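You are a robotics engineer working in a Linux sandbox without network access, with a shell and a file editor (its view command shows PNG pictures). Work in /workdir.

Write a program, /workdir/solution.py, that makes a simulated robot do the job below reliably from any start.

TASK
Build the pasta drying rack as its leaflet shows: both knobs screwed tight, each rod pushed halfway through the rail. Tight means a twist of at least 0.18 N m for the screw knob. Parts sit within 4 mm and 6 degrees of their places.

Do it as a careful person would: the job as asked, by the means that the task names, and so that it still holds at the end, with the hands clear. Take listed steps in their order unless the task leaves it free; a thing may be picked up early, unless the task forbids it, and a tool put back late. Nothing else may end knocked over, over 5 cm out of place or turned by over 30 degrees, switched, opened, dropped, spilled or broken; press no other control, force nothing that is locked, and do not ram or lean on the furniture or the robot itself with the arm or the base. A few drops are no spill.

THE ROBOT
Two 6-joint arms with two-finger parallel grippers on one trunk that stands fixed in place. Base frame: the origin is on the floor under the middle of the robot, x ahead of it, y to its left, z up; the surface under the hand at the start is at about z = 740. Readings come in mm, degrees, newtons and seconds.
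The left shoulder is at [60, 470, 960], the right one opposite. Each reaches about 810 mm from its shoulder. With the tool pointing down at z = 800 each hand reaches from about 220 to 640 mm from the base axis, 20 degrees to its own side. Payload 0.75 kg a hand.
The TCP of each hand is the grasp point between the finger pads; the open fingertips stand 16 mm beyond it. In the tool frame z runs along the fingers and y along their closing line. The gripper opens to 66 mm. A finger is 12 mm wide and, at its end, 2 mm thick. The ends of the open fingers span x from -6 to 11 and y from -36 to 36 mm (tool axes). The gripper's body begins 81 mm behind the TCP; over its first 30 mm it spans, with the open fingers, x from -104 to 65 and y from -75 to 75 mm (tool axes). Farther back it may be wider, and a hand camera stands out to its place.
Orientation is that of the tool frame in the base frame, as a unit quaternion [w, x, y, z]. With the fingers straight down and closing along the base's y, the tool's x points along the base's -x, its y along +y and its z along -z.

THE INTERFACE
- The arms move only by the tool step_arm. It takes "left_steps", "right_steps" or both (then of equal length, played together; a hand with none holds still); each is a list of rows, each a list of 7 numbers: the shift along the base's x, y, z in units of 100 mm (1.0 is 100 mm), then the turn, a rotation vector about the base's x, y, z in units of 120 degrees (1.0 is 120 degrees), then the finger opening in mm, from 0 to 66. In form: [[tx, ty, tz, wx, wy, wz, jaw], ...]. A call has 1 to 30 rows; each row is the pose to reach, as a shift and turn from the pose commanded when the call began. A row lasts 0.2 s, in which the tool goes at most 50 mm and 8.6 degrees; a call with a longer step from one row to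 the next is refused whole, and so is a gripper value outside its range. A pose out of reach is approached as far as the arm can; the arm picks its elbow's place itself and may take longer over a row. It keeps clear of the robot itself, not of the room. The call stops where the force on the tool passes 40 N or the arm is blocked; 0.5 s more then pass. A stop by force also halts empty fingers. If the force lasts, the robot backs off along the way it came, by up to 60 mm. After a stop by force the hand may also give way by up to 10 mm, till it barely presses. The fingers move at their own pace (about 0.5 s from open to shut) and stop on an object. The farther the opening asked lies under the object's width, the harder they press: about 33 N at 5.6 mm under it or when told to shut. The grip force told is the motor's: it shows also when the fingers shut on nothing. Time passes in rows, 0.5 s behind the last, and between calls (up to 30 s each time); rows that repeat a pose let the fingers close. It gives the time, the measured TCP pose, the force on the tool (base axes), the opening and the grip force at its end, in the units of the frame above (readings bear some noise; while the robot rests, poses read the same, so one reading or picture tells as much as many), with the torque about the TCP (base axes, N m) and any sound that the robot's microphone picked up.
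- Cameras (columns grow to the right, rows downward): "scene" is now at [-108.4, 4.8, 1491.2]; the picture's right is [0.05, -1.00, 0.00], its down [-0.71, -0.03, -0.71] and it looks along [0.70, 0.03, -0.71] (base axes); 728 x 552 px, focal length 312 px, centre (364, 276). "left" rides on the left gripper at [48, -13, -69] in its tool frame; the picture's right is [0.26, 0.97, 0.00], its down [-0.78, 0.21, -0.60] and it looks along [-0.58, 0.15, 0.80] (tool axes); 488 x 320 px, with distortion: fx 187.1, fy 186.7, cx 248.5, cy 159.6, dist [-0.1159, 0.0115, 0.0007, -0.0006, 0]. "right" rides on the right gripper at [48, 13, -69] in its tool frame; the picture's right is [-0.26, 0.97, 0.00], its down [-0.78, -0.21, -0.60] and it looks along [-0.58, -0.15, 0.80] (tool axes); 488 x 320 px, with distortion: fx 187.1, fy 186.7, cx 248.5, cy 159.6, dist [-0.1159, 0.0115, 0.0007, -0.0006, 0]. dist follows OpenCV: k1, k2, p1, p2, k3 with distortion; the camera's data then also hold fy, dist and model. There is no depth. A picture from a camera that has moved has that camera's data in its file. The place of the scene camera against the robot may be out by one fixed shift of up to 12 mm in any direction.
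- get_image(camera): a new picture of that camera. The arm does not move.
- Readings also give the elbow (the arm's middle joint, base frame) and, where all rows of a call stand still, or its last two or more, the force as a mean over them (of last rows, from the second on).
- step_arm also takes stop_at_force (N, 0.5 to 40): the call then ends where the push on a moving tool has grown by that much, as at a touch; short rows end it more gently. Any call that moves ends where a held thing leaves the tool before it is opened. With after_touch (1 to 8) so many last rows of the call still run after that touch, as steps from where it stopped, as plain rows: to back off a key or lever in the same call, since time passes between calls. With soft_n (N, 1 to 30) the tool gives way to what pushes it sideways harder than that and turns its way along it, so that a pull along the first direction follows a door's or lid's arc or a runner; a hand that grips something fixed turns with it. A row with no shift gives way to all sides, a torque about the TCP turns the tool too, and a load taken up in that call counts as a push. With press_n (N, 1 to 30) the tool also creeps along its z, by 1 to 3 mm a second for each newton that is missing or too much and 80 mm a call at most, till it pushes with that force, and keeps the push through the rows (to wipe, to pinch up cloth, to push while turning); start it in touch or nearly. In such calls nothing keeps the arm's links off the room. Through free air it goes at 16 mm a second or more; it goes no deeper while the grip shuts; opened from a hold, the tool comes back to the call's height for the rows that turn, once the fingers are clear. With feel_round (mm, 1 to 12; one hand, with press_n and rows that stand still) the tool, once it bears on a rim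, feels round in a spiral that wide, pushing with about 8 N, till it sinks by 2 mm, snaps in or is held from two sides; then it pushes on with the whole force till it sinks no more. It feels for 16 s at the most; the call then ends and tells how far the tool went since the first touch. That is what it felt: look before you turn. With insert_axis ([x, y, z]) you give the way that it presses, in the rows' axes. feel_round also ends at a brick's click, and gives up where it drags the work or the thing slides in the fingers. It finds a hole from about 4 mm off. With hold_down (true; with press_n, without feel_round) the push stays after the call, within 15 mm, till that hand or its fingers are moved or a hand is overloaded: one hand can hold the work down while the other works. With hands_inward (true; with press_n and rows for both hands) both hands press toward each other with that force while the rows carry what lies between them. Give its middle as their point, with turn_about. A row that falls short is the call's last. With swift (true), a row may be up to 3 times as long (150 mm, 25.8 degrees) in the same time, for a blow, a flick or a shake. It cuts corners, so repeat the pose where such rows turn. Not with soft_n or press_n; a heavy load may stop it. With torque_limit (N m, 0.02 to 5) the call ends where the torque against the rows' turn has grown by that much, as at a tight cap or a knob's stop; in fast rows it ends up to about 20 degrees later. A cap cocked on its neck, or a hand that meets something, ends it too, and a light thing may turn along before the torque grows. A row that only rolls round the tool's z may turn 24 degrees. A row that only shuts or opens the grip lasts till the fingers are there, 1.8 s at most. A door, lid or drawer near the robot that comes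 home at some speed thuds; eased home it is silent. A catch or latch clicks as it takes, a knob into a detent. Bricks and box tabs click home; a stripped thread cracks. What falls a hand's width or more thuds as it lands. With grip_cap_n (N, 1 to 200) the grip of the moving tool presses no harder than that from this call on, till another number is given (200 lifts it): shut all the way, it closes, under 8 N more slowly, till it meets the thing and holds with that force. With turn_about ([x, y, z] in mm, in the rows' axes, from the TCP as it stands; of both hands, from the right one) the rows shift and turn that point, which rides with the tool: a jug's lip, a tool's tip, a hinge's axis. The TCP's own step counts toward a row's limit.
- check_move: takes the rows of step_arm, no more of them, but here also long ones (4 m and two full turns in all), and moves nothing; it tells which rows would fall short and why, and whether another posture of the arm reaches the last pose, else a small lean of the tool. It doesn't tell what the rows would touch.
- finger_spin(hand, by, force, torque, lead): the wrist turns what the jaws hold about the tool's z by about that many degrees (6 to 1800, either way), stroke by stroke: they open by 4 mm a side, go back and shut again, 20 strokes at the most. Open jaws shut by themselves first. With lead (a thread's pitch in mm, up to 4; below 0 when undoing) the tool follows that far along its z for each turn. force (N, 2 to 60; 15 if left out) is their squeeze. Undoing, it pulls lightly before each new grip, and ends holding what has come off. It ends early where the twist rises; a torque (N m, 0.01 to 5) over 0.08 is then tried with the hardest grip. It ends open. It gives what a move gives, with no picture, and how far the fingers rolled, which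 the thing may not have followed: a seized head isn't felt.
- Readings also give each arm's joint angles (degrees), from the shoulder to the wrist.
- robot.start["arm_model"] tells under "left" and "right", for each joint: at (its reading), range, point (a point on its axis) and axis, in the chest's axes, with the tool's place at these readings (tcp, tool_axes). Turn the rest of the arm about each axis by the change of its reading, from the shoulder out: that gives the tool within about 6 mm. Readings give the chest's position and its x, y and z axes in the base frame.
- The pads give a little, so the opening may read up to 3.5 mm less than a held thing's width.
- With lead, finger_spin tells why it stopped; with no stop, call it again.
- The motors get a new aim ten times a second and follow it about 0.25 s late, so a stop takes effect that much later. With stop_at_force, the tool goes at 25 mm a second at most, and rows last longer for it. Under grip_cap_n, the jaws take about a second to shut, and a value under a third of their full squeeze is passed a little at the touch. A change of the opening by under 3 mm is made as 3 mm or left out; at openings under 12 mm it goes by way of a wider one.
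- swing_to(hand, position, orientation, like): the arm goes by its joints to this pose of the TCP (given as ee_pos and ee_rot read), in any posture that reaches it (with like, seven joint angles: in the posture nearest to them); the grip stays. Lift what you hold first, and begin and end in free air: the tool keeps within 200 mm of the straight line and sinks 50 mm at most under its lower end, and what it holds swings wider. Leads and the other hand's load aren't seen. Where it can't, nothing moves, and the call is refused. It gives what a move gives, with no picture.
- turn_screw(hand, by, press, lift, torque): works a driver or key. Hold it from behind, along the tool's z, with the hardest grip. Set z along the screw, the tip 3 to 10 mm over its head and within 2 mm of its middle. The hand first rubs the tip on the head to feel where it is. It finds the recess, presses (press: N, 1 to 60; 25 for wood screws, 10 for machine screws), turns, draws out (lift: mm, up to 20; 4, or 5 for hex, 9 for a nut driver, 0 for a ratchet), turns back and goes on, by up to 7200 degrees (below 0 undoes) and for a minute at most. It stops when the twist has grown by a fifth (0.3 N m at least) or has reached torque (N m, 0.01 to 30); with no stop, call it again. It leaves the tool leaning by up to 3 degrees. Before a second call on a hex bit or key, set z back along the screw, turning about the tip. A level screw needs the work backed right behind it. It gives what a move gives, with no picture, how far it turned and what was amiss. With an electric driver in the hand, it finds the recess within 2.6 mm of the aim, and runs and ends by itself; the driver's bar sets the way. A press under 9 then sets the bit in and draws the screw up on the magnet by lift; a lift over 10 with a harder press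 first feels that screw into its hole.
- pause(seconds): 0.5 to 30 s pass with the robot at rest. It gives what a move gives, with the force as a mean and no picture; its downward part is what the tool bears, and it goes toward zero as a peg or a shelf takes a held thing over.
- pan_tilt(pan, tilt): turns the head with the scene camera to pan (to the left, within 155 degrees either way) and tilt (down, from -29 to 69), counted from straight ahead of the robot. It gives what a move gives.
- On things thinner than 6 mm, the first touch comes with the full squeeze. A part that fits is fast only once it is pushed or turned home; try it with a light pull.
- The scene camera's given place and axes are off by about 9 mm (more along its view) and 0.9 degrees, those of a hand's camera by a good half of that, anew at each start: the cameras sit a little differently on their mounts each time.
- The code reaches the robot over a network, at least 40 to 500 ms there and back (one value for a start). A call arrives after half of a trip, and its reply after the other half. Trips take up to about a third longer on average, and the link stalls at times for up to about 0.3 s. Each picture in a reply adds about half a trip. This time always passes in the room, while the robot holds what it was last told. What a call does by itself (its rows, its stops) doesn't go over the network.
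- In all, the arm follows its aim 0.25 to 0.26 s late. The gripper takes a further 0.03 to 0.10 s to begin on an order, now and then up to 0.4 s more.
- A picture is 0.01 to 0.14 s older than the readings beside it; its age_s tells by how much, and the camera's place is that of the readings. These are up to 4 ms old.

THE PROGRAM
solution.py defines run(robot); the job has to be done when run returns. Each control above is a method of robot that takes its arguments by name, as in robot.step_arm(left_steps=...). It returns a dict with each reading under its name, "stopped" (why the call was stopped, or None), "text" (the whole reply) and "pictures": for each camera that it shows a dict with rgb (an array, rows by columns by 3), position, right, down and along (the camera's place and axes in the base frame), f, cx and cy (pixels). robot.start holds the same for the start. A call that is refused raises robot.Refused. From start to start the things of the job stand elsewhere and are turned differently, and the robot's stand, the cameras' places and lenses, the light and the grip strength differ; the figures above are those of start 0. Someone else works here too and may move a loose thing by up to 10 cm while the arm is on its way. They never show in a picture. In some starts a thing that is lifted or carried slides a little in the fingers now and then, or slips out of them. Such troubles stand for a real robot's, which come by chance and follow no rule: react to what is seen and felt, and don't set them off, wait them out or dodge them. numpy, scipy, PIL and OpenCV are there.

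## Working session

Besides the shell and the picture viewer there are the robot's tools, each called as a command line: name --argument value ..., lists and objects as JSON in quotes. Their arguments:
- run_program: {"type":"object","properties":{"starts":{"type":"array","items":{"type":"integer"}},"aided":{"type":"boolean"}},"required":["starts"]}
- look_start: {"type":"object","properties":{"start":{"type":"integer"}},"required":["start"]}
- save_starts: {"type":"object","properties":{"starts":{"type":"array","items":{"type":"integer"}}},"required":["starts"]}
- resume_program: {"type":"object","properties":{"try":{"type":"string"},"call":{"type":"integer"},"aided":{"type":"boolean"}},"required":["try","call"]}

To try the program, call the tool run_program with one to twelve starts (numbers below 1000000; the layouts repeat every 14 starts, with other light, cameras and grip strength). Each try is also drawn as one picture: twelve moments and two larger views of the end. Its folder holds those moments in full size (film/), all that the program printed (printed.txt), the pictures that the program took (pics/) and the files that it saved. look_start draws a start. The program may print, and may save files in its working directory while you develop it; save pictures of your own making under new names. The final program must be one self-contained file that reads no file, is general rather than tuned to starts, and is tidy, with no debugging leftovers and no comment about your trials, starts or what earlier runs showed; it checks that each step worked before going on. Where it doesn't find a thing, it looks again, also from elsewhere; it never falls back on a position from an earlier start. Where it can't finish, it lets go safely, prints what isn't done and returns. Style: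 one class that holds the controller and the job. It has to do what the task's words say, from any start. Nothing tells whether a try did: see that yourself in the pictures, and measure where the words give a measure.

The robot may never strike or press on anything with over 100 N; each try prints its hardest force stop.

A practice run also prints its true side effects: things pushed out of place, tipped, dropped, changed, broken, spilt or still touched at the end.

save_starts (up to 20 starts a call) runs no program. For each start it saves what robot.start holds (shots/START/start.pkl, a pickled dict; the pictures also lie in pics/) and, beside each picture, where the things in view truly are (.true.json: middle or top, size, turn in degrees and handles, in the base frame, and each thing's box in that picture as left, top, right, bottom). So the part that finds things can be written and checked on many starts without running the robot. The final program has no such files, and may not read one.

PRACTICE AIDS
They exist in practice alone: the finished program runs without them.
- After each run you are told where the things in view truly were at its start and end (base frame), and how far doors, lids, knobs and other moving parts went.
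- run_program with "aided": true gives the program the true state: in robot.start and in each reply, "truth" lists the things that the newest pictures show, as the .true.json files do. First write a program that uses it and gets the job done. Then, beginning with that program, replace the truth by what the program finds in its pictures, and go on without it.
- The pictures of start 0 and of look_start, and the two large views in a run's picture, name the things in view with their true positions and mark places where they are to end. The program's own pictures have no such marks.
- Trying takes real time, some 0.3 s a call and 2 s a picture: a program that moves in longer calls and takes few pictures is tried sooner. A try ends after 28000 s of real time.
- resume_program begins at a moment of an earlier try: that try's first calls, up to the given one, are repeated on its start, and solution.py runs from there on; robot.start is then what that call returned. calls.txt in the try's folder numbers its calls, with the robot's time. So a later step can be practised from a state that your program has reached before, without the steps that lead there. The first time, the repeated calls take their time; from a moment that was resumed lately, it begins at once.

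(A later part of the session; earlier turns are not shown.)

```bash
cd /workdir && for s in 124 125 126 127 128 129 130 131 132 133 134 135; do echo "== $s"; grep -E "^   (torque|stroke)|CHECKPOINT tighten" runs/025_start$s/log.txt | cut -c1-150; done
```

```text
== 124
== CHECKPOINT tighten knob 2 call 203 t=298.4
   stroke 320.3 [0.03, -0.03, 0.0] 30.3 [  0.1   0.1  -0.3  -0.1   0.  -60.9]
   stroke 328.5 [0.14, -0.2, 0.03] 30.0 [ -0.1   0.    1.6   0.1  -0.2 -60.9]
   stroke 337.6 [-0.13, 0.08, 0.04] 30.3 [ -0.7   0.9  -1.3   0.    0.1 -61.1]
   stroke 347.5 [-0.05, -0.13, 0.04] 30.3 [  1.    0.2  -2.1  -0.1   0.1 -60.7]
   stroke 355.8 [0.04, -0.14, 0.03] 30.0 [  1.6   0.5  -1.8   0.    0.  -61. ]
   stroke 364.9 [-0.17, 0.0, 0.04] 30.3 [ -1.5   0.5  -0.7  -0.1   0.1 -61.2]
   stroke 374.7 [-0.04, -0.18, 0.03] 30.3 [  1.5   0.4   0.5  -0.1   0.1 -60.6]
   stroke 383.2 [-0.07, -0.07, 0.06] 30.0 [-1.2  0.8 -0.1 -0.1  0.2 90.5]
   torque 0.37855852390318717 30.3 [ 0.9  0.6 -0.5  0.   0.2 22. ]
== CHECKPOINT tighten knob 1 call 290 t=446.2
   stroke 461.9 [-0.21, -0.2, 0.04] 30.3 [  0.9   0.5   1.1   0.2  -0.  -60.3]
   stroke 472.9 [0.09, 0.06, 0.04] 30.3 [  0.2   1.2  -2.2   0.4   0.2 -60.7]
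   stroke 485.5 [-0.29, -0.16, 0.02] 30.3 [ -0.5   0.3   1.    0.2  -0.2 -60.8]
   stroke 495.2 [0.04, 0.0, 0.05] 30.3 [  2.9   0.5  -3.5   0.1   0.7 -60.4]
   stroke 504.8 [-0.09, 0.07, 0.01] 30.3 [  0.4   0.5   1.1   0.2  -0.  -60.8]
   stroke 514.0 [0.13, -0.06, 0.03] 30.3 [ -0.1   1.3  -1.8   0.4   0.3 -60.5]
   stroke 523.2 [0.23, 0.24, 0.05] 30.3 [  1.6  -0.8   1.4   0.2  -0.  -61. ]
   stroke 531.6 [-0.17, -0.28, 0.18] 30.3 [-1.  -1.5 -0.2 -0.   0.  88.4]
   torque 0.3958759130521367 30.3 [ 0.3 -0.3  0.4 -0.1 -0.2 22.1]
== 125
== CHECKPOINT tighten knob 1 call 274 t=459.5
   stroke 478.2 [-0.04, 0.0, 0.05] 29.0 [ -0.6  -0.1   2.2  -0.1  -0.3 -60.3]
   stroke 489.9 [-0.2, 0.07, 0.02] 30.2 [  0.3   1.6  -1.9  -0.1   0.2 -61.2]
   stroke 501.9 [-0.07, -0.02, 0.04] 30.5 [  0.7  -0.8   0.7  -0.1   0.2 -61.1]
   stroke 511.9 [-0.11, -0.15, 0.01] 30.2 [  3.    0.5  -3.   -0.1   0.7 -61. ]
   stroke 526.5 [-0.04, 0.04, 0.04] 30.2 [  1.3   0.4   0.2   0.    0.  -60.7]
   stroke 537.9 [0.04, -0.09, 0.03] 30.2 [ -0.6   0.5  -1.1  -0.    0.1 -61.1]
   stroke 548.0 [0.02, -0.08, 0.06] 30.2 [ -1.    0.3   1.5  -0.1  -0.3 -61.1]
   stroke 557.3 [0.06, -0.09, 0.02] 30.2 [ 2.2  2.7 -4.7  0.2  0.4 74.1]
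   torque 0.2993601332459868 30.2 [ 0.8  0.8 -3.6  0.4  0.2 22.3]
== CHECKPOINT tighten knob 2 call 367 t=620.6
   stroke 638.2 [0.17, 0.0, 0.01] 30.5 [ -0.4  -0.6   2.4   0.1  -0.3 -60.6]
   stroke 648.3 [0.08, 0.09, 0.04] 30.2 [ -0.3  -0.5  -4.2  -0.1   0.2 -61.3]
   stroke 659.4 [0.23, 0.24, 0.02] 30.5 [  0.5  -2.6   0.3  -0.1  -0.  -61.3]
   stroke 671.0 [-0.03, -0.13, 0.01] 30.2 [ -1.7  -1.   -0.5   0.1   0.2 -61. ]
   stroke 681.5 [0.19, 0.09, 0.04] 30.2 [  0.   -1.5   1.2   0.   -0.1 -61. ]
   stroke 693.3 [-0.06, -0.17, 0.06] 30.5 [ -1.8   0.6  -0.1   0.1  -0.2 -60.9]
   stroke 705.1 [0.08, -0.02, 0.0] 30.2 [ -1.9  -0.4  -1.7   0.2   0.2 -61. ]
   stroke 715.7 [-0.1, -0.18, 0.01] 0.0 [ -1.6  -1.2  -0.2  -1.3  -0.2 135. ]
   torque 0.34855630219669365 30.5 [-2.2  0.3 -1.3  0.1  0.  22.5]
== 126
== CHECKPOINT tighten knob 1 call 263 t=490.0
   stroke 512.6 [-0.18, 0.12, 0.05] 30.2 [  0.2  -0.3  -0.8   0.1   0.  -60.9]
   stroke 524.0 [-0.07, 0.06, 0.07] 30.4 [ -0.8   0.4  -1.6   0.1   0.2 -60.9]
   stroke 535.7 [-0.02, -0.23, 0.04] 30.2 [  1.6  -0.4  -1.3  -0.    0.  -61.1]
   stroke 547.6 [-0.07, 0.01, 0.04] 30.2 [ -0.6   0.6  -1.4   0.1   0.  -61.2]
   stroke 558.3 [-0.12, 0.13, -0.01] 30.0 [ -0.7  -0.6   1.9   0.1  -0.  -61.3]
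   stroke 568.9 [-0.2, -0.08, 0.02] 30.2 [  1.8   0.8  -3.7  -0.    0.6 -61. ]
   stroke 579.6 [-0.17, 0.15, 0.0] 30.4 [ -0.4   0.3   1.1   0.1  -0.  -61. ]
   stroke 590.8 [-0.04, 0.0, 0.03] 30.2 [ 1.   0.9 -2.1  0.   0.1 94.9]
   torque 0.3302443836944594 30.2 [ 0.3  0.3  0.8 -0.1  0.  22.2]
== CHECKPOINT tighten knob 2 call 351 t=649.8
   stroke 675.3 [-0.1, -0.02, 0.08] 29.1 [ -0.5   0.3   3.5   0.5  -0.5 -61.1]
   stroke 686.4 [0.15, 0.23, 0.07] 30.2 [ -0.3   0.3  -3.8   0.    0.3 -60.8]
   stroke 697.8 [-0.02, 0.04, 0.0] 29.4 [ -0.6   1.1   3.    0.2  -0.7 -60.6]
   stroke 708.9 [-0.01, -0.13, 0.0] 30.2 [ -1.6   1.2  -2.2   0.1  -0.1 -61. ]
   stroke 720.1 [0.06, 0.07, 0.04] 30.2 [  0.6  -0.1   1.4   0.2  -0.2 -60.9]
   stroke 731.3 [-0.04, -0.05, 0.08] 30.4 [ -0.7   0.4  -2.9   0.    0.2 -60.9]
   stroke 741.9 [0.24, 0.19, 0.02] 30.2 [  0.1   0.3   0.6   0.2  -0.3 -61. ]
   stroke 752.8 [-0.27, -0.14, 0.14] 30.2 [-0.1 -0.1 -0.1  0.   0.3 99.5]
   torque 0.287575392774127 30.4 [-0.   0.6  1.  -0.3  0.  22.2]
== 127
== CHECKPOINT tighten knob 1 call 237 t=375.0
   stroke 393.9 [-0.2, 0.08, 0.04] 30.2 [  0.2   0.1   0.8   0.   -0.2 -61. ]
   stroke 404.0 [-0.06, -0.04, 0.05] 30.2 [  1.3   1.1  -3.4  -0.1   0.4 -60.3]
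   stroke 417.2 [0.19, -0.22, 0.03] 30.2 [ -0.9   0.5  -0.4  -0.1  -0.  -60.8]
   stroke 430.9 [0.08, -0.11, 0.05] 30.0 [ -0.6   0.4   1.3   0.1  -0.3 -60.8]
   stroke 441.3 [-0.11, -0.08, 0.05] 30.0 [  0.5   0.6  -1.7   0.1  -0.1 -61.2]
   stroke 453.4 [-0.27, 0.16, 0.03] 30.2 [  1.6  -0.3  -0.1  -0.2   0.2 -60.5]
   stroke 463.2 [-0.04, 0.22, 0.0] 30.2 [ -1.5   0.6  -1.    0.2  -0.2 -61. ]
   stroke 472.7 [-0.21, 0.04, -0.01] 30.2 [ 1.6  4.   0.7 -0.7  0.1 75.2]
   torque 0.43547662408716054 30.0 [-0.6  0.   0.9 -0.   0.2 21.9]
== CHECKPOINT tighten knob 2 call 329 t=527.3
   stroke 548.4 [0.15, 0.14, 0.02] 30.2 [  1.2  -0.1   0.2   0.2  -0.1 -60.8]
   stroke 559.3 [0.26, 0.21, 0.05] 30.2 [  1.    0.3  -0.1   0.1   0.1 -60.7]
   stroke 569.3 [0.22, 0.2, 0.05] 30.2 [ -1.4   0.6  -1.6   0.   -0.1 -61. ]
   stroke 579.4 [0.04, 0.1, 0.03] 30.2 [  1.4  -0.8   0.5   0.1  -0.2 -60.9]
   stroke 589.6 [-0.27, -0.13, 0.02] 30.2 [ -1.2   0.8  -0.    0.    0.1 -61.1]
   stroke 599.5 [0.28, 0.07, 0.04] 30.2 [  0.9   0.5   0.2   0.3  -0.2 -60.8]
   stroke 612.2 [-0.5, 0.0, 0.16] 30.2 [  1.6  -0.2  -0.1   0.   -0.  -61.2]
   torque 0.11833663162659029 30.2 [-0.2  0.5 -1.  -0.   0.1 22.9]
   torque 0.26403239698336234 30.2 [ 1.1 -2.   0.3 -0.1  0.1 22.7]
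   torque 0.3670419110758064 30.2 [ 0.3  0.8 -0.4  0.1 -0.1 22.3]
== 128
== CHECKPOINT tighten knob 1 call 230 t=357.9
   stroke 383.2 [-0.18, 0.04, 0.02] 30.4 [  1.    0.2   0.6  -0.1   0.  -60.8]
   stroke 392.9 [-0.15, 0.37, 0.03] 30.4 [ -1.1   0.6  -1.4   0.1   0.1 -60.8]
   stroke 402.7 [-0.13, 0.09, 0.06] 30.4 [  1.   -1.2  -0.7  -0.1   0.1 -60.8]
   stroke 413.6 [-0.01, -0.01, 0.05] 30.4 [ -0.6   0.3  -2.   -0.1   0.1 -60.9]
   stroke 423.7 [0.13, -0.14, 0.05] 30.4 [ -0.9  -0.1   0.3   0.1  -0.1 -61.3]
   stroke 435.3 [-0.04, 0.22, 0.02] 30.4 [ -0.6   0.3  -1.5   0.2   0.  -60.7]
   stroke 448.0 [0.02, 0.07, 0.08] 30.4 [ -0.9   0.3   1.7   0.2  -0.6 -60.9]
   stroke 458.8 [0.14, -0.23, 0.0] 30.4 [ -0.4  -0.4  -0.8  -0.2   0.2 124.5]
   torque 0.24119137829018075 28.3 [ 1.8  0.7  0.   0.1  0.2 23.4]
   torque 0.2083842214267258 28.3 [ 1.7  0.6  1.  -0.1  0.2 23.2]
   torque 0.25439411305097775 30.4 [-1.2  0.1 -1.   0.1 -0.  22.7]
   torque 0.16522772227322224 29.7 [ 2.3  1.4 -2.   0.3  0.2 23.2]
   torque 0.28461397914093206 30.4 [-0.4  0.2  0.2 -0.3  0.  22.7]
== CHECKPOINT tighten knob 2 call 442 t=737.3
   stroke 757.2 [0.01, 0.07, 0.02] 30.4 [  0.1   0.4   1.    0.4  -0.1 -60.8]
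   stroke 769.7 [-0.07, -0.07, 0.02] 29.7 [ -0.   -0.7   1.7   0.1  -0.3 -61. ]
   stroke 780.5 [0.15, 0.13, 0.01] 30.4 [  1.5   0.9  -4.7   0.2   0.7 -60.5]
   stroke 791.4 [0.04, 0.08, 0.05] 29.4 [ -0.8   0.9   2.4  -0.1  -0.5 -60.7]
   stroke 800.9 [-0.03, 0.15, 0.05] 30.1 [  2.1   0.4  -3.7  -0.2   0.3 -60.5]
   stroke 811.9 [-0.18, 0.01, 0.04] 30.4 [  1.7   0.3  -0.9   0.2   0.1 -60.7]
   stroke 822.8 [-0.29, -0.18, 0.03] 30.4 [ -0.4   0.6   0.2   0.1   0.1 -60.8]
   stroke 832.4 [-0.34, -0.12, 0.05] 30.4 [ 0.5 -0.9 -0.6 -0.  -0.1 92.1]
   torque 0.28004405134866084 30.4 [-0.8  1.  -0.2  0.2 -0.1 22.4]
== 129
== CHECKPOINT tighten knob 1 call 229 t=389.6
   stroke 415.5 [0.16, -0.02, 0.04] 30.2 [ -0.7  -0.3   0.1  -0.1   0.1 -60.5]
   stroke 426.8 [-0.12, 0.0, 0.1] 29.9 [  0.5  -0.3  -0.5  -0.    0.1 -61.2]
   stroke 437.1 [-0.02, -0.07, 0.07] 30.2 [ -1.2  -1.    0.4  -0.1  -0.3 -60.9]
   stroke 448.8 [0.11, -0.04, 0.08] 30.2 [ -0.3   0.4  -0.5   0.1  -0.  -61. ]
   stroke 459.4 [-0.21, 0.01, 0.08] 30.2 [  0.3  -0.9   0.8  -0.2  -0.3 -61.1]
   stroke 470.3 [-0.23, 0.12, 0.03] 30.2 [ -0.4   0.1  -1.3   0.1   0.2 -60.9]
   stroke 481.1 [-0.14, 0.14, 0.05] 30.2 [  0.3   0.4  -0.1   0.   -0.1 -60.4]
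   stroke 490.8 [-0.17, 0.09, 0.04] 30.2 [-1.4  0.5 -0.4  0.  -0.  86.1]
   torque 0.40806376999249544 29.9 [ 2.2  0.6 -0.5  0.1  0.3 21.8]
== CHECKPOINT tighten knob 2 call 317 t=551.4
   stroke 579.0 [-0.24, 0.1, 0.0] 30.2 [  0.5  -0.    0.7  -0.3   0.1 -60.6]
   stroke 589.6 [0.13, -0.04, 0.04] 30.2 [ -0.5   1.    0.9   0.1  -0.  -60.8]
   stroke 600.5 [-0.26, 0.09, 0.01] 30.2 [  2.8  -1.5  -1.5   0.    0.5 -61.1]
   stroke 612.3 [-0.04, -0.14, 0.02] 30.2 [  0.1   1.4  -1.1   0.1   0.3 -60.8]
   stroke 623.7 [-0.17, 0.11, 0.02] 30.2 [  1.9  -0.7  -1.    0.1   0.3 -61.1]
   stroke 634.1 [-0.25, -0.06, 0.05] 30.2 [  0.2   0.4  -1.4   0.    0.3 -60.9]
   stroke 645.1 [-0.25, -0.02, 0.04] 30.2 [  2.3  -1.4   0.8   0.    0.3 -61. ]
   stroke 654.8 [-0.15, 0.09, 0.05] 30.2 [-0.2  0.3 -0.2  0.2 -0.2 84.8]
   torque 0.4665503379738172 30.2 [-1.4 -0.8  0.9 -0.2 -0.3 21.5]
== 130
== CHECKPOINT tighten knob 2 call 246 t=467.3
   stroke 494.9 [-0.1, 0.25, -0.01] 30.2 [ -0.9  -0.1  -0.1   0.2  -0.3 -60.7]
   stroke 507.0 [-0.16, 0.0, 0.01] 30.0 [  2.   -0.2  -2.8  -0.1   0.6 -60.9]
   stroke 520.1 [-0.22, 0.2, 0.03] 30.0 [  0.2  -0.3  -0.4   0.1  -0.2 -60.6]
   stroke 531.7 [-0.18, 0.18, 0.02] 30.2 [ -1.1  -0.5  -0.6   0.1  -0.  -61. ]
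   stroke 543.2 [-0.19, 0.13, -0.01] 30.0 [  2.1   0.3  -2.2   0.    0.3 -60.8]
   stroke 555.9 [-0.24, 0.06, 0.0] 30.0 [ -0.9  -0.8   0.9   0.1  -0.2 -60.8]
   stroke 568.3 [-0.05, 0.04, 0.04] 30.2 [ -1.3   0.4  -0.9   0.2  -0.  -61.2]
   stroke 582.5 [0.16, -0.05, 0.17] 28.3 [ 0.7  7.7 -0.6 -0.7  0.8 86.6]
   torque 0.5185366513355937 29.3 [ 1.6 -0.4 -1.6 -0.2  0.5 21.6]
== CHECKPOINT tighten knob 1 call 338 t=663.5
   stroke 684.2 [0.13, 0.22, 0.04] 30.0 [ -0.9  -0.    1.3  -0.4   0.  -61.1]
   stroke 696.6 [-0.26, 0.03, 0.03] 30.0 [  2.2  -0.1   1.1  -0.3   0.2 -60.4]
   stroke 710.1 [0.02, -0.12, 0.03] 30.0 [ -1.2   1.4   1.1  -0.1  -0.  -60.2]
   stroke 721.8 [-0.24, 0.04, 0.04] 30.0 [  1.5   0.1  -0.1  -0.1   0.2 -61.2]
   stroke 734.1 [-0.25, -0.24, 0.01] 29.8 [  0.    1.6   0.8  -0.1   0.2 -60.7]
   stroke 745.4 [-0.3, -0.14, 0.02] 30.0 [  1.6  -0.2   0.6  -0.5   0.2 -61.3]
   stroke 757.5 [0.06, -0.17, 0.01] 30.2 [ -1.    2.    0.9   0.   -0.  -60.8]
   stroke 769.3 [0.2, -0.06, 0.24] 30.0 [-0.2 -1.2 -0.3 -0.  -0.1 85.7]
   torque 0.49999811443749725 30.2 [ 0.7  0.6  1.3 -0.1  0.1 21.4]
== 131
== CHECKPOINT tighten knob 2 call 248 t=428.9
   stroke 454.9 [-0.2, -0.06, 0.05] 29.9 [ -0.8   0.2   1.9   0.1  -0.2 -60.5]
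   stroke 465.9 [-0.32, 0.17, 0.07] 30.2 [  1.7   1.8  -2.7  -0.1   0.3 -60.6]
   stroke 477.6 [0.07, -0.1, 0.04] 30.2 [  0.4  -0.   -0.8  -0.   -0.3 -61. ]
   stroke 488.2 [0.01, 0.01, 0.03] 30.2 [ -1.    1.   -0.6   0.1  -0.  -60.8]
   stroke 499.4 [-0.18, 0.11, 0.03] 29.9 [  2.3  -0.1  -1.4  -0.2   0.3 -60.8]
   stroke 510.2 [-0.14, -0.14, 0.05] 30.2 [ -0.8   0.1  -0.   -0.2  -0.1 -61. ]
   stroke 520.4 [0.1, -0.16, 0.02] 30.2 [  1.3   1.6  -0.1  -0.1  -0.2 -60.3]
   stroke 531.0 [-0.1, -0.05, -0.01] 29.9 [-1.   2.7  0.8 -0.4  0.4 89.6]
   torque 0.4831959437384727 29.4 [ 3.1  2.3  0.2 -0.2  0.5 22.1]
== CHECKPOINT tighten knob 1 call 337 t=597.9
   stroke 620.6 [0.23, 0.06, 0.04] 30.2 [  0.5   1.    0.8   0.4  -0.  -60.6]
   stroke 632.8 [0.2, 0.24, 0.01] 30.2 [  0.9  -0.2  -3.   -0.1   0.4 -61. ]
   stroke 643.9 [-0.09, -0.12, 0.05] 30.2 [  1.2   0.4   0.8   0.2  -0.3 -60.4]
   stroke 654.3 [-0.09, 0.18, 0.03] 30.2 [ -0.4   0.7  -0.    0.1   0.2 -61. ]
   stroke 664.9 [-0.01, 0.14, 0.01] 29.9 [  0.9   0.4   1.5   0.2  -0.1 -60.9]
   stroke 676.0 [0.32, -0.05, 0.01] 30.2 [ -0.4   1.1  -1.8  -0.    0.3 -60.2]
   stroke 686.5 [-0.2, 0.23, 0.07] 30.2 [  2.2  -0.   -0.2  -0.    0.1 -61. ]
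   stroke 697.1 [0.41, -0.02, 0.13] 30.2 [ 1.  -0.5 -1.6  0.3  0.7 78. ]
   torque 0.6263636523082405 29.6 [-0.5 -0.4  1.1  0.1 -0.1 21.6]
== 132
== CHECKPOINT tighten knob 1 call 231 t=337.9
   stroke 355.5 [-0.02, -0.05, 0.0] 30.0 [  1.    1.4  -0.9   0.2  -0.  -60.6]
   stroke 366.0 [-0.1, 0.19, 0.03] 30.2 [ -0.1   0.3   0.4   0.    0.1 -61.1]
   stroke 376.2 [0.04, 0.14, 0.0] 30.0 [  2.1   0.3  -0.7   0.1   0.2 -60.8]
   stroke 385.6 [-0.18, -0.2, 0.01] 30.0 [ -1.6   0.6  -2.    0.1  -0.  -60.9]
   stroke 395.5 [-0.11, 0.13, 0.01] 30.0 [  2.3  -0.2  -0.9  -0.3   0.2 -61. ]
   stroke 405.2 [-0.05, -0.18, 0.03] 30.0 [ -1.4   1.8  -0.4   0.2  -0.1 -60.2]
   stroke 415.1 [-0.05, 0.3, 0.05] 30.0 [  0.9  -1.3   0.7  -0.1   0.  -61. ]
   stroke 425.0 [-0.1, -0.11, 0.05] 26.2 [ 0.8  5.1 -1.2 -0.1  0.3 88.3]
   torque 0.38756197800983083 30.0 [ 0.4  0.9 -0.5 -0.3  0.1 22.7]
== CHECKPOINT tighten knob 2 call 316 t=474.7
   stroke 495.1 [-0.11, 0.1, 0.01] 30.0 [ -0.4  -0.8   1.    0.4   0.1 -60.9]
   stroke 505.6 [-0.07, -0.11, 0.01] 30.2 [  2.8  -0.8  -6.6  -0.1   1.1 -60.7]
   stroke 516.6 [0.03, -0.03, 0.04] 30.0 [  0.1   0.2   0.6   0.3   0.1 -60.8]
   stroke 529.5 [-0.05, 0.12, 0.0] 30.0 [ -0.8  -0.3   0.3   0.4   0.1 -60.6]
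   stroke 539.0 [-0.11, 0.19, -0.01] 30.2 [  1.4  -1.2  -1.1   0.1   0.2 -60.9]
   stroke 548.4 [0.05, -0.07, 0.0] 30.0 [ -0.9  -0.9  -0.5   0.    0.3 -61.1]
   stroke 557.7 [-0.01, 0.12, 0.0] 30.2 [  1.3  -0.5   0.4   0.3   0.2 -60.6]
   stroke 567.9 [0.05, -0.11, 0.2] 30.0 [-0.2 -2.1 -3.5  0.4  0.  76.3]
   torque 0.4503824865279726 30.0 [ 0.2 -0.9 -0.3 -0.  -0.1 22.5]
== 133
== CHECKPOINT tighten knob 1 call 212 t=352.6
   stroke 376.2 [-0.14, -0.17, 0.0] 30.2 [ -0.1   0.1   0.    0.1  -0.  -60.8]
   stroke 385.7 [0.0, -0.01, 0.0] 30.0 [ -1.1  -0.    0.8  -0.2  -0.  -61.1]
   stroke 396.9 [-0.03, 0.23, 0.05] 30.0 [  0.2   0.3  -0.1  -0.1  -0.  -60.8]
   stroke 406.6 [0.06, 0.06, 0.03] 29.8 [ -0.8   0.5   2.   -0.1  -0.3 -60.5]
   stroke 416.5 [0.06, 0.23, 0.06] 30.0 [  1.   -0.7  -2.3   0.1   0.3 -60.8]
   stroke 426.8 [-0.01, 0.23, 0.05] 30.0 [  0.1   1.   -1.3   0.2   0.1 -60.8]
   stroke 436.5 [-0.19, -0.17, 0.02] 30.2 [  0.3  -0.4   0.8  -0.1  -0.1 -61.1]
   stroke 445.4 [-0.06, -0.16, 0.13] 30.0 [-0.5  0.  -1.   0.2 -0.3 84.9]
   torque 0.4352412407622229 30.2 [ 1.  -0.3 -0.6 -0.2  0.3 21.9]
== CHECKPOINT tighten knob 2 call 299 t=489.3
   stroke 511.0 [-0.24, 0.14, 0.03] 30.0 [ -0.1  -1.3  -4.4   0.1   0.5 -60.9]
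   stroke 520.8 [-0.15, 0.09, 0.05] 30.2 [  0.4  -0.2  -1.6   0.4   0.2 -60.8]
   stroke 530.2 [-0.07, -0.1, -0.01] 30.0 [ -0.6  -1.1  -3.5   0.1   0.5 -61.1]
   stroke 539.5 [-0.18, 0.24, 0.03] 30.0 [  0.6  -0.6   0.2   0.2  -0.1 -60.8]
   stroke 549.4 [-0.17, -0.09, 0.03] 30.0 [  0.3  -0.8  -3.4   0.2   0.4 -60.9]
   stroke 561.0 [0.14, 0.08, 0.01] 29.8 [  2.1  -0.5   1.4   0.4  -0.3 -60.5]
   stroke 571.3 [-0.26, 0.28, 0.06] 30.0 [  0.4  -1.3   1.9   0.1  -0.2 -61.2]
   stroke 580.9 [0.39, -0.14, 0.12] 30.2 [ 1.2  0.1 -1.5 -0.1  0.2 85.5]
   torque 0.5096458981465427 30.0 [-1.4 -0.7 -0.2 -0.2 -0.1 21.7]
== 134
== CHECKPOINT tighten knob 2 call 268 t=410.7
   stroke 434.2 [-0.08, -0.2, 0.04] 30.1 [  0.8   0.2  -0.2  -0.1   0.1 -60.7]
   stroke 445.4 [0.06, -0.2, 0.07] 30.1 [ -0.9   1.4  -0.8   0.1   0.2 -60.5]
   stroke 455.2 [-0.23, -0.02, 0.05] 30.1 [  1.8  -0.2  -0.6  -0.2   0.3 -61. ]
   stroke 465.8 [0.08, 0.02, 0.01] 29.9 [ -1.2   0.5  -0.4   0.1   0.1 -61. ]
   stroke 476.8 [-0.02, 0.02, 0.02] 30.1 [ -1.    0.8   0.   -0.1  -0.2 -61. ]
   stroke 486.6 [-0.28, 0.14, 0.04] 29.9 [  2.1   0.1  -1.7  -0.1   0.4 -60.7]
   stroke 496.6 [0.16, -0.04, 0.02] 28.8 [ -1.   -0.8   2.8   0.1  -0.3 -60.9]
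   stroke 505.9 [0.0, -0.07, -0.01] 30.1 [ 0.3  0.9 -2.1  0.2 -0.1 85.6]
   torque 0.38614574221537906 29.9 [-0.2  0.7  0.4 -0.1  0.  22.6]
== CHECKPOINT tighten knob 1 call 410 t=656.3
   stroke 677.5 [-0.1, 0.04, 0.03] 30.1 [ -0.1  -1.4   1.3   0.1  -0.1 -60.6]
   stroke 687.3 [0.1, 0.11, 0.02] 30.1 [  1.6   0.1  -1.7   0.1   0.4 -61.1]
   stroke 699.3 [0.39, 0.27, 0.0] 30.1 [  0.4  -1.5   0.2   0.2  -0.2 -60.3]
   stroke 709.4 [0.1, 0.09, 0.02] 30.1 [ -0.4  -0.1  -1.    0.2   0.3 -60.8]
   stroke 718.8 [0.33, 0.28, 0.02] 30.1 [ -0.4  -0.4  -2.8   0.2   0.5 -60.8]
   stroke 729.0 [0.1, -0.03, 0.0] 30.1 [  0.6  -1.4   0.1   0.1  -0.2 -61.1]
   stroke 740.0 [0.38, 0.26, 0.03] 30.1 [ -0.5   0.1  -1.1   0.2   0.1 -61. ]
   stroke 749.8 [-0.36, -0.27, 0.26] 30.1 [ 0.1 -1.7  0.2 -0.1  0.1 83.5]
   torque 0.41552555764864435 30.1 [-0.8  0.8 -0.3  0.3  0.3 22.1]
== 135
== CHECKPOINT tighten knob 2 call 270 t=505.2
   stroke 529.5 [-0.08, 0.06, 0.03] 30.2 [  0.9   0.3   0.5   0.2  -0.1 -60.9]
   stroke 542.0 [-0.15, 0.06, 0.06] 30.2 [ -0.3  -0.5  -0.2  -0.    0.3 -61. ]
   stroke 553.7 [0.08, -0.13, 0.06] 30.2 [  2.3  -0.   -0.4   0.1   0.2 -60.6]
   stroke 564.8 [0.15, 0.0, 0.03] 30.1 [ -1.6  -1.   -1.5   0.1   0.4 -61.3]
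   stroke 576.0 [-0.11, 0.16, 0.01] 30.1 [  1.5  -0.    0.    0.1  -0.1 -60.9]
   stroke 587.7 [0.26, -0.12, 0.03] 30.1 [ -1.4  -0.4  -1.5  -0.    0.1 -61.1]
   stroke 600.9 [-0.02, -0.13, 0.05] 30.2 [  1.4  -0.9  -0.5  -0.    0.1 -60.2]
   stroke 611.7 [0.27, -0.06, 0.06] 30.0 [-1.2  2.5 -0.4 -0.2 -0.1 93.7]
   torque 0.5598048728433743 30.2 [-0.5  0.4 -0.4 -0.1  0.1 21.8]
== CHECKPOINT tighten knob 1 call 361 t=690.1
   stroke 709.8 [-0.19, 0.03, 0.04] 30.2 [ -0.3  -0.1   0.2  -0.    0.1 -61.2]
   stroke 722.5 [-0.07, -0.07, 0.08] 30.1 [ -0.9   0.3  -0.2   0.1  -0.1 -61.2]
   stroke 734.2 [-0.06, -0.28, -0.01] 30.1 [ -0.2   0.6   0.9   0.1  -0.2 -60.8]
   stroke 745.3 [-0.11, -0.19, 0.0] 30.1 [ -0.4   0.   -0.   -0.1   0.1 -61. ]
   stroke 756.8 [-0.03, -0.15, 0.06] 30.1 [  0.9   0.4  -0.    0.   -0.1 -60.8]
   stroke 768.1 [0.0, -0.04, 0.05] 30.1 [ -0.5   0.2  -1.8  -0.1  -0.  -61. ]
   stroke 779.7 [-0.14, -0.04, 0.02] 30.1 [ -0.2   0.5   0.2   0.   -0.2 -61. ]
   stroke 791.9 [-0.23, -0.07, 0.19] 30.2 [ 0.3 -0.4 -1.9  0.5  0.  76.9]
   torque 0.4251273891073276 30.2 [ 1.1 -0.7 -0.6 -0.2  0.1 21.5]
```

```bash
cd /workdir && sed -n 1,140p src/a_geom.py
```

```text
"""Builds the pasta drying rack: posts, rail, knobs, then rods.

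Lengths are in mm and angles in degrees. A pose is a 4x4 matrix, a twist a shift and a
rotation vector. One Kalman filter holds the arms' and cameras' errors and the pose of every
part; it is fed by fitting the parts' outlines to the edges in the pictures.
"""
from types import SimpleNamespace

import cv2
import numpy as np
from scipy.sparse.csgraph import dijkstra
from scipy.spatial.transform import Rotation

DEG = np.pi / 180
X, Y, Z = AXES = np.eye(3)
TABLE = 740.0
HANDS = ("left", "right")
SIDE = {"left": 1, "right": -1}
OTHER = {"left": "right", "right": "left"}
OPEN, PAD, BACK = 66.0, 9 * Z, 55.0


class Setback(Exception):
    """A step did not work out and has to be tried afresh."""


def cheapest(plans):
    return min(filter(None, plans), key=lambda plan: plan.cost, default=None)


# ---------------------------------------------------------------- poses

def unit(v):
    return v / np.maximum(np.linalg.norm(v, axis=-1, keepdims=True), 1e-9)


def pose(shift=(0, 0, 0), turn=(0, 0, 0)):
    """Pose(s) from a shift and a rotation vector."""
    shift, turn = np.broadcast_arrays(np.asarray(shift, float), np.asarray(turn, float))
    T = np.zeros(shift.shape[:-1] + (4, 4))
    R = Rotation.from_rotvec(turn.reshape(-1, 3) * DEG).as_matrix()
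    T[..., :3, :3] = R.reshape(shift.shape + (3,))
    T[..., :3, 3] = shift
    T[..., 3, 3] = 1
    return T


def about(axis, angle):
    """Turn(s) about one axis."""
    return pose(turn=np.multiply.outer(angle, axis))


def turns(axis, n):
    return about(axis, np.arange(n) * 360 / n)


def twist(T):
    return np.r_[T[:3, 3], Rotation.from_matrix(T[:3, :3]).as_rotvec() / DEG]


def nudge(d):
    return pose(d[..., :3], d[..., 3:])


def inv(T):
    return np.linalg.inv(T)


def carry(T, points):
    """Points (n, 3) moved by pose(s) T."""
    return points @ np.swapaxes(T[..., :3, :3], -1, -2) + T[..., None, :3, 3]


def adjoint(T):
    """Maps a twist in the frame T to the same twist in the outer frame."""
    R = T[:3, :3]
    return np.block([[R, np.cross(T[:3, 3], R.T).T * DEG], [np.zeros((3, 3)), R]])


def gap(A, B):
    """Distance and angle between two poses."""
    d = twist(inv(A) @ B)
    return np.linalg.norm(d[:3]), np.linalg.norm(d[3:])


# ---------------------------------------------------------------- the arm

SHOULDER = {h: np.array([60.0, 470.0 * SIDE[h], 960.0]) for h in HANDS}
UPPER_ARM, FOREARM, WRIST = np.array([59.55, 0, 300]), 300.0, 199.7
JOINT_RANGE = np.array([[-170, 170], [-95, 67], [18, 165], [-170, 170], [10, 113], [-170, 170]])
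HOME = np.array([10.0, -20, 90, 0, 90, 0])
JOINT_AXIS = (2, 1, 1, 0, 1, 0)
PLATFORM = (pose((-110, 0, TABLE)), np.array([290, 700, 95]))
MAST = (pose((-150, 0, 1100)), np.array([80, 150, 500]))
PEDESTAL = 75.0

# Standard deviations: joint offsets and their give under gravity, what these leave unexplained,
# the noise of a camera's pose, and the error of an outline.
JOINT_ERRORS = [1.2, 1.2, 1.2, 3, 3, 3, 0.01, 0.6, 0.5, 0.4, 0.4, 0.01]
SAG = np.array([0, 1.6, 0.6, 0.2, 0.2, 0])
FRICTION = np.array([0.17, 0.3, 0.15, 0.15, 0.2, 0.3])
LOAD_FRICTION = np.array([0, 0.9, 0.35, 0.1, 0.1, 0])
STIFFNESS = np.array([2.0, 3.0, 3.0, 0.5, 1.0, 0.5])
WOBBLE = [0.4, 0.4, 0.4, 0.1, 0.1, 0.1]
SHOT = [0.15, 0.15, 0.15, 0.06, 0.06, 0.06]
MODEL_ERROR = [0.15, 0.15, 0.15, 0.06, 0.06, 0.06]


def joint_signs(hand):
    s = -SIDE[hand]
    return np.array([s, 1, 1, s, 1, s])


def links(hand, q):
    """Frames behind each of the six joints, and the tool's, for joint angles q (..., 6)."""
    angles = (q - [0, 0, 90, 0, 0, 0]) * joint_signs(hand)
    offsets = (SHOULDER[hand], 0 * X, UPPER_ARM, 0 * X, FOREARM * X, 0 * X)
    frames, T = [], np.eye(4)
    for j, offset in enumerate(offsets):
        T = T @ pose(offset, np.multiply.outer(angles[..., j], AXES[JOINT_AXIS[j]]))
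        frames.append(T)
    return np.stack(frames + [T @ pose(WRIST * X, 90 * Y)], -3)


def tool_pose(hand, q):
    return links(hand, q)[..., 6, :, :]


def joint_twists(hand, F):
    """The twist that a degree of each joint makes, for the frames F."""
    return np.transpose([adjoint(F[j])[:, 3 + JOINT_AXIS[j]] for j in range(6)]) * joint_signs(hand)


def joint_angles(hand, T):
    """Joint angles for tool pose(s) T, elbow up and wrist bent down; NaN out of reach."""
    w = T[..., :3, 3] - WRIST * T[..., :3, 2] - SHOULDER[hand]
    d, a = np.linalg.norm(w, axis=-1), np.linalg.norm(UPPER_ARM)
    crank = np.arctan2(UPPER_ARM[0], UPPER_ARM[2])
    with np.errstate(invalid="ignore"):
        lift = np.arcsin(w[..., 2] / d) + np.arccos((a * a + d * d - FOREARM**2) / (2 * a * d))
```

```bash
cd /workdir && sed -n 140,401p src/a_geom.py
```

```text
        lift = np.arcsin(w[..., 2] / d) + np.arccos((a * a + d * d - FOREARM**2) / (2 * a * d))
        bend = np.arccos((a * a + FOREARM**2 - d * d) / (2 * a * FOREARM))
    arm = np.stack([np.arctan2(w[..., 1], w[..., 0]), np.pi / 2 - lift - crank,
                    np.pi - bend + crank], -1) / DEG
    known = np.nan_to_num(arm)
    M = inv(about(Z, known[..., 0]) @ about(Y, known[..., 1] + known[..., 2] - 90))
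    M = M @ T @ about(Y, -90)
    wrist = np.stack([np.arctan2(M[..., 1, 0], -M[..., 2, 0]),
                      np.arccos(np.clip(M[..., 0, 0], -1, 1)),
                      np.arctan2(M[..., 0, 1], M[..., 0, 2])], -1) / DEG
    return np.concatenate([arm, wrist], -1) * joint_signs(hand)


def loads(hand, q):
    """Gravity's torque on each joint, in parts of its largest."""
    F = links(hand, q)
    masses = [(1, UPPER_ARM * 0.7, 0.8), (2, 150 * X, 0.7), (6, -110 * Z, 1.0)]
    torque = np.zeros(np.shape(q))
    for link, centre, kg in masses:
        at = carry(F[..., link, :, :], centre[None])[..., 0, :]
        for j in range(min(link, 5) + 1):
            lever = np.cross(at - F[..., j, :3, 3], -Z)
            torque[..., j] += kg * (lever * F[..., j, :3, JOINT_AXIS[j]]).sum(-1)
    return torque * joint_signs(hand) / [1, 1100, 500, 90, 90, 90]


def chain(a, b, ra, rb, n):
    """A row of balls (x, y, z, radius)."""
    return np.linspace([*a, ra], [*b, rb], n)


def hand_balls(hand, opening):
    """Balls that cover the gripper, in the tool frame."""
    finger = np.vstack([chain((2.5 + 2.5 * s, 2, 13), (2.5 + 17 * s, 16, -53), 4.5, 12.5, 11) for s in (-1, 1)]
                       + [chain((-8, 19, -65), (8, 19, -65), 14.5, 14.5, 2)])
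    finger[:, 1] += opening / 2
    body = [(-80, 0, -103, 28), (-48, 0, -112, 26), (-5, 50, -100, 30), (-5, -50, -100, 30),
            (0, 0, -110, 36), (0, 0, -150, 38), (0, 0, -195, 40), (48, -13 * SIDE[hand], -92, 20)]
    return np.vstack([finger, finger * [1, -1, 1, 1], body])


# ---------------------------------------------------------------- the parts

WOOD, SLATE, BROWN, STEEL, HOLE, BARE = range(6)
SOCKET_X, SOCKET_FLOOR, COLLAR_TOP = 130.0, 18.0, 40.0
POST_HEIGHT, STUD_TOP = 150.0, 185.0
RAIL_HEIGHT, HOLE_PITCH = 24.0, 32.0
KNOB_SEAT, THREAD, STROKE, TIGHT = POST_HEIGHT + RAIL_HEIGHT, 6.0, 300.0, 0.27
ROD_HALF, LIGHT_GRIP = 110.0, 5.0
BENCH, BENCH_SKEW, TRAIL = 360 + 25j, -10.0, 140.0
PATIENCE = 3000.0


def outline(centre, tangent, face1, face2, radius, material, flat=False):
    """Rows that describe points on a rounded edge between two faces, or on a flat marking."""
    columns = np.broadcast_arrays(centre, tangent, face1, face2, np.array([radius, material, flat]))
    return np.hstack(columns).astype(float)


def box_outline(centre, half, radius, material):
    rows = []
    for a in range(3):
        length = half[a] - radius - 1.5
        along = np.linspace(-length, length, int(np.clip(length / 1.5, 7, 40)))[:, None] * AXES[a]
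        for s, t in ((1, 1), (1, -1), (-1, 1), (-1, -1)):
            n1, n2 = s * AXES[a - 1], t * AXES[a - 2]
            corner = centre + (n1 + n2) * (np.array(half) - radius)
            rows.append(outline(corner + along, AXES[a], n1, n2, radius, material))
    return np.vstack(rows)


def circle(axis, n):
    """Radial and tangent directions round an axis."""
    radial = turns(axis, n)[:, :3, :3] @ np.roll(axis, 1)
    return radial, np.cross(axis, radial)


def cylinder_outline(axis, low, high, radius, rounding, material, n):
    along = np.linspace(low + rounding + 1, high - rounding - 1, int(np.clip((high - low) / 3, 3, 40)))
    rows = [outline(along[:, None] * axis, axis, 0 * X, 0 * X, radius, material)]
    radial, tangent = circle(axis, n)
    for end, s in ((low, -1), (high, 1)):
        rim = (end - s * rounding) * axis + (radius - rounding) * radial
        rows.append(outline(rim, tangent, s * axis, radial, rounding, material))
    return np.vstack(rows)


def hole_outline(centre, normal, radius, n):
    radial, tangent = circle(normal, n)
    return outline(centre + radius * radial, tangent, normal, -radial, 0, HOLE, True)


def collar_outline(x):
    along = np.linspace(-13, 13, 9)[:, None]
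    return np.vstack([outline([x, 0, 39.8] + 17.6 * n + along * np.cross(Z, n), np.cross(Z, n),
                              Z, n, 0, STEEL, True) for n in (X, Y, -X, -Y)])


def lattice(xs, ys, zs):
    return np.stack(np.meshgrid(xs, ys, zs), -1).reshape(-1, 3).astype(float)


def hold(width, opening, frames, point, tilts, pad=PAD):
    """Tool poses that pinch at a point of each frame, closing along its y, tilted from its -z."""
    tools = pose(point) @ about(Y, 180.0 - np.array(tilts)) @ pose(-pad)
    return SimpleNamespace(width=width, opening=opening, grips=(frames[:, None] @ tools).reshape(-1, 4, 4))


# For each kind of part: how many there are, boxes that hold it, balls that cover it, points inside
# it, the ways it can lie on the table (the first is the usual one), the ways it is put down, the
# ways to hold it, and its outline.
SHAPES = {
    "base": SimpleNamespace(
        count=1, material=SLATE, inset=1,
        boxes=[((0, 0, 10), (155, 55, 8))] + [((s * SOCKET_X, 0, 29), (17.8, 17.8, 11)) for s in (-1, 1)],
        balls=np.zeros((0, 4)),
        inside=lattice(np.linspace(-149, 149, 9), (-49, -32, 32, 49), [9]),
        lies=[pose()],
        holds=[hold(35, 56, turns(Z, 4), 33 * Z, range(0, 71, 10))],
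        outline=np.vstack([box_outline(10 * Z, (155, 55, 8), 2.5, SLATE),
                           collar_outline(SOCKET_X), collar_outline(-SOCKET_X)])),
    "rod": SimpleNamespace(
        count=7, material=WOOD, inset=2.5,
        boxes=[((0, 0, 0), (ROD_HALF, 6, 6))],
        balls=chain(-104 * X, 104 * X, 7, 7, 17),
        inside=lattice(np.linspace(-107, 107, 15), (-1.5, 1.5), [1]),
        lies=[pose(18 * Z), pose(6 * Z), pose(22 * Z)],
        stands=[pose(6 * Z)], axis=0 * X,
        holds=[hold(12, 22, turns(Z, 2)[k:k + 1], (-45, 0, -2), range(5, 36, 5)) for k in (0, 1)]
        + [hold(12, 22, np.concatenate(about(X, [-20, 0, 20])[:, None] @ turns(Z, 2)), (-x, 0, -2), range(-30, 56, 12))
           for x in (0, 45)],
        outline=cylinder_outline(X, -ROD_HALF, ROD_HALF, 6, 1.5, WOOD, 16)),
    "rail": SimpleNamespace(
        count=1, material=WOOD, inset=1,
        boxes=[((0, 0, 0), (148, 13, 12))],
        balls=chain(-137 * X, 137 * X, 16, 16, 15),
        inside=lattice(np.linspace(-143, 143, 9), (-7, 7), (-5, 7)),
        lies=[pose(12 * Z), pose(13 * Z, 90 * X)],
        stands=[pose(12 * Z)], axis=0 * X,
        holds=[hold(25, 46, np.concatenate(turns(X, 4)[:, None] @ turns(Z, 2)), (-15, 0, 2), range(-30, 51, 10))],
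        outline=np.vstack([box_outline(0 * Z, (148, 13, 12), 0.3, WOOD)]
                          + [hole_outline(s * SOCKET_X * X + 12 * n, n, 3.5, 8) for s in (-1, 1) for n in (Z, -Z)]
                          + [hole_outline(k * HOLE_PITCH * X + 12 * n, n, 6.2, 12) for k in range(-3, 4) for n in (Y, -Y)])),
    "post": SimpleNamespace(
        count=2, material=WOOD, inset=1,
        boxes=[((0, 0, 75), (13, 13, 75)), ((0, 0, 167.5), (3, 3, 17.5))],
        balls=chain(14 * Z, 172 * Z, 17, 16, 9),
        inside=lattice((-7, 7), (-7, 7), np.linspace(6, 144, 8)),
        lies=[pose(), pose((-75, 0, 13), 90 * Y)],
        stands=[pose(), pose((-75, 0, 13), 90 * Y)], axis=0 * X,
        holds=[hold(26, 50, turns(Z, 4), 126 * Z, range(-30, 61, 10)),
               hold(26, 50, turns(Z, 4), 100 * Z, range(70, 121, 10)),
               hold(6, 36, turns(Z, 36), 170 * Z, range(30, 76, 5))],
        outline=box_outline(75 * Z, (13, 13, 75), 1.2, WOOD)),
    "knob": SimpleNamespace(
        count=2, material=BROWN, inset=4.5,
        boxes=[((0, 0, 22), (16, 16, 6)), ((0, 0, 8), (10, 10, 8))],
        balls=np.array([[0, 0, 16, 18.0]]),
        inside=np.vstack([12 * circle(Z, 12)[0] + 22 * Z, 5 * circle(Z, 6)[0] + 10 * Z, [25 * Z]]),
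        lies=[pose(), pose((-15, 0, 9.5), 70 * Y), pose(28 * Z, 180 * X)],
        stands=[pose(), pose((-15, 0, 9.5), 70 * Y)], axis=Z,
        holds=[hold(32, 52, turns(Z, 24), 22 * Z, tilts, 4 * Z) for tilts in ((0, 15, 30, 45, 53, 60), range(75, 151, 15))],
        outline=np.vstack([cylinder_outline(Z, 16, 28, 15.4, 2.5, BROWN, 36),
                           cylinder_outline(Z, 0, 17, 10, 1.3, BROWN, 24)])),
}


# ---------------------------------------------------------------- pictures

def camera_pose(picture):
    R = np.transpose([picture["right"], picture["down"], picture["along"]])
    return pose(picture["position"], Rotation.from_matrix(R).as_rotvec() / DEG)


def lens_of(picture, carrier, noise):
    """A camera's data, with its pose on the frame that carries it and how much its edges scatter."""
    return SimpleNamespace(focal=np.array([picture["f"], picture.get("fy", picture["f"])]),
                           centre=np.array([picture["cx"], picture["cy"]]) - 0.5,
                           dist=picture.get("dist", np.zeros(5)), size=np.array(picture["rgb"].shape[1::-1]),
                           mount=inv(carrier) @ camera_pose(picture), noise=noise)


def project(lens, points):
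    """Pixels of points in the camera's frame."""
    xy = points[..., :2] / np.maximum(points[..., 2:], 1.0)
    r2 = np.minimum((xy**2).sum(-1, keepdims=True), 9)
    k1, k2, p1, p2, k3 = lens.dist
    p = np.array([p2, p1])
    xy = xy * (1 + r2 * (k1 + r2 * (k2 + r2 * k3)) + 2 * (xy @ p)[..., None]) + r2 * p
    return xy * lens.focal + lens.centre


def in_picture(lens, points, border=4):
    uv = project(lens, points)
    inside = ((uv > border) & (uv < lens.size - 1 - border)).all(-1)
    return inside & (points[..., 2] > 15) & (points[..., 2] > 0.4 * np.linalg.norm(points, axis=-1))


def looks_like(material, colour):
    """Whether white-balanced colours can belong to a material."""
    r, g, b = np.moveaxis(colour, -1, 0)
    light = (r + g + b) / 3
    yellow, red = (g - b) / (3 * light + 0.1), (r - g) / (3 * light + 0.1)
    if material == WOOD:
        return (yellow > 0.11 - 0.075 * light) & (red > 0.035) & (r > 0.15)
    if material == BROWN:
        return (red > 0.03) & (red < yellow + 0.1) & (yellow < 0.12 - 0.09 * light) & (light < 0.75)
    if material == BARE:
        return (np.abs(red) < 0.025) & (np.abs(yellow) < 0.035) & (light > 0.6)
    return (np.abs(red + 0.01) < 0.06) & (np.abs(yellow) < 0.08) & (light < 0.5)


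def sample(image, uv):
    return cv2.remap(image, uv.astype(np.float32), None, cv2.INTER_CUBIC, borderMode=cv2.BORDER_REPLICATE)


def edge_candidates(image, uv, normal, material, reach):
    """Up to four edges of the right kind along each outward normal, in pixels from uv."""
    s = np.arange(-reach - 3, reach + 3.01, 0.5)
    line = uv[:, None] + s[:, None] * normal[:, None]
    profile = sum(sample(image, line + k * normal[:, None, ::-1] * [-1, 1]) for k in (-1, 0, 1)) / 3
    step, inner, outer = profile[:, 6:-2] - profile[:, 2:-6], profile[:, :-8], profile[:, 8:]
    rise, strength = step.mean(-1), np.linalg.norm(step, axis=-1)
    wood_in, wood_out = looks_like(WOOD, inner), looks_like(WOOD, outer) & (outer[..., 0] > 0.5 * inner[..., 0])
    warm_in, warm_out = ((c[..., 0] - c[..., 2]) / (c.sum(-1) + 0.1) for c in (inner, outer))
    fits = np.choose(material[:, None], [
        (wood_in | (warm_in > 0.06) & (warm_out < 0.035)) & ~wood_out,
        looks_like(SLATE, inner) & ~wood_out & (rise > 0.12),
        ((warm_in > 0.03) | (inner.mean(-1) < 0.15)) & (rise > 0.05 + 0.15 * inner.mean(-1)),
        ~wood_in & looks_like(SLATE, outer) & (rise < -0.08),
        wood_in & (rise < -0.25 * inner.mean(-1))])
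    a, b, c = strength[:, :-2], strength[:, 1:-1], strength[:, 2:]
    peak = (b > a) & (b >= c) & (b > 0.1) & fits[:, 1:-1]
    found = np.where(peak, s[5:-5] + 0.25 * (a - c) / np.minimum(a - 2 * b + c, -1e-6), 1e3)
    nearest = np.argsort(np.abs(found), axis=1)[:, :4]
    return np.take_along_axis(found, nearest, 1), np.take_along_axis(np.sign(rise[:, 1:-1]), nearest, 1)


def rays(lens):
    """Directions, in the camera's frame, of every second pixel."""
    uv = lattice(*(np.arange(0, n, 2) + 0.5 for n in lens.size), [0])[:, :2]
    xy = (uv - lens.centre) / lens.focal
    for _ in range(25):
        xy += (uv - project(lens, np.c_[xy, np.ones(len(xy))] * 10)) / lens.focal
    return unit(np.c_[xy, np.ones(len(xy))])


def hidden(points, eye, boxes, balls):
    """Which lines of sight from points (..., 3) to the eye meet a box or a ball."""
    ray = eye - points
    length = np.linalg.norm(ray, axis=-1, keepdims=True)
    ray = ray / length
    along = ray @ balls[:, :3].T - (ray * points).sum(-1, keepdims=True)
    away = (balls[:, :3]**2).sum(-1) - 2 * points @ balls[:, :3].T + (points**2).sum(-1, keepdims=True)
    along_ray = np.clip(along, 0, length - 12)
    blocked = (away - along_ray * (2 * along - along_ray) < balls[:, 3]**2).any(-1)
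    for T, half in boxes:
        start, d = (points - T[:3, 3]) @ T[:3, :3], ray @ T[:3, :3] + 1e-9
        enter = ((-np.sign(d) * half - start) / d).max(-1)
        leave = ((np.sign(d) * half - start) / d).min(-1)
        blocked |= (leave > np.maximum(enter, 0.5)) & (enter < length[..., 0])
    return blocked
```

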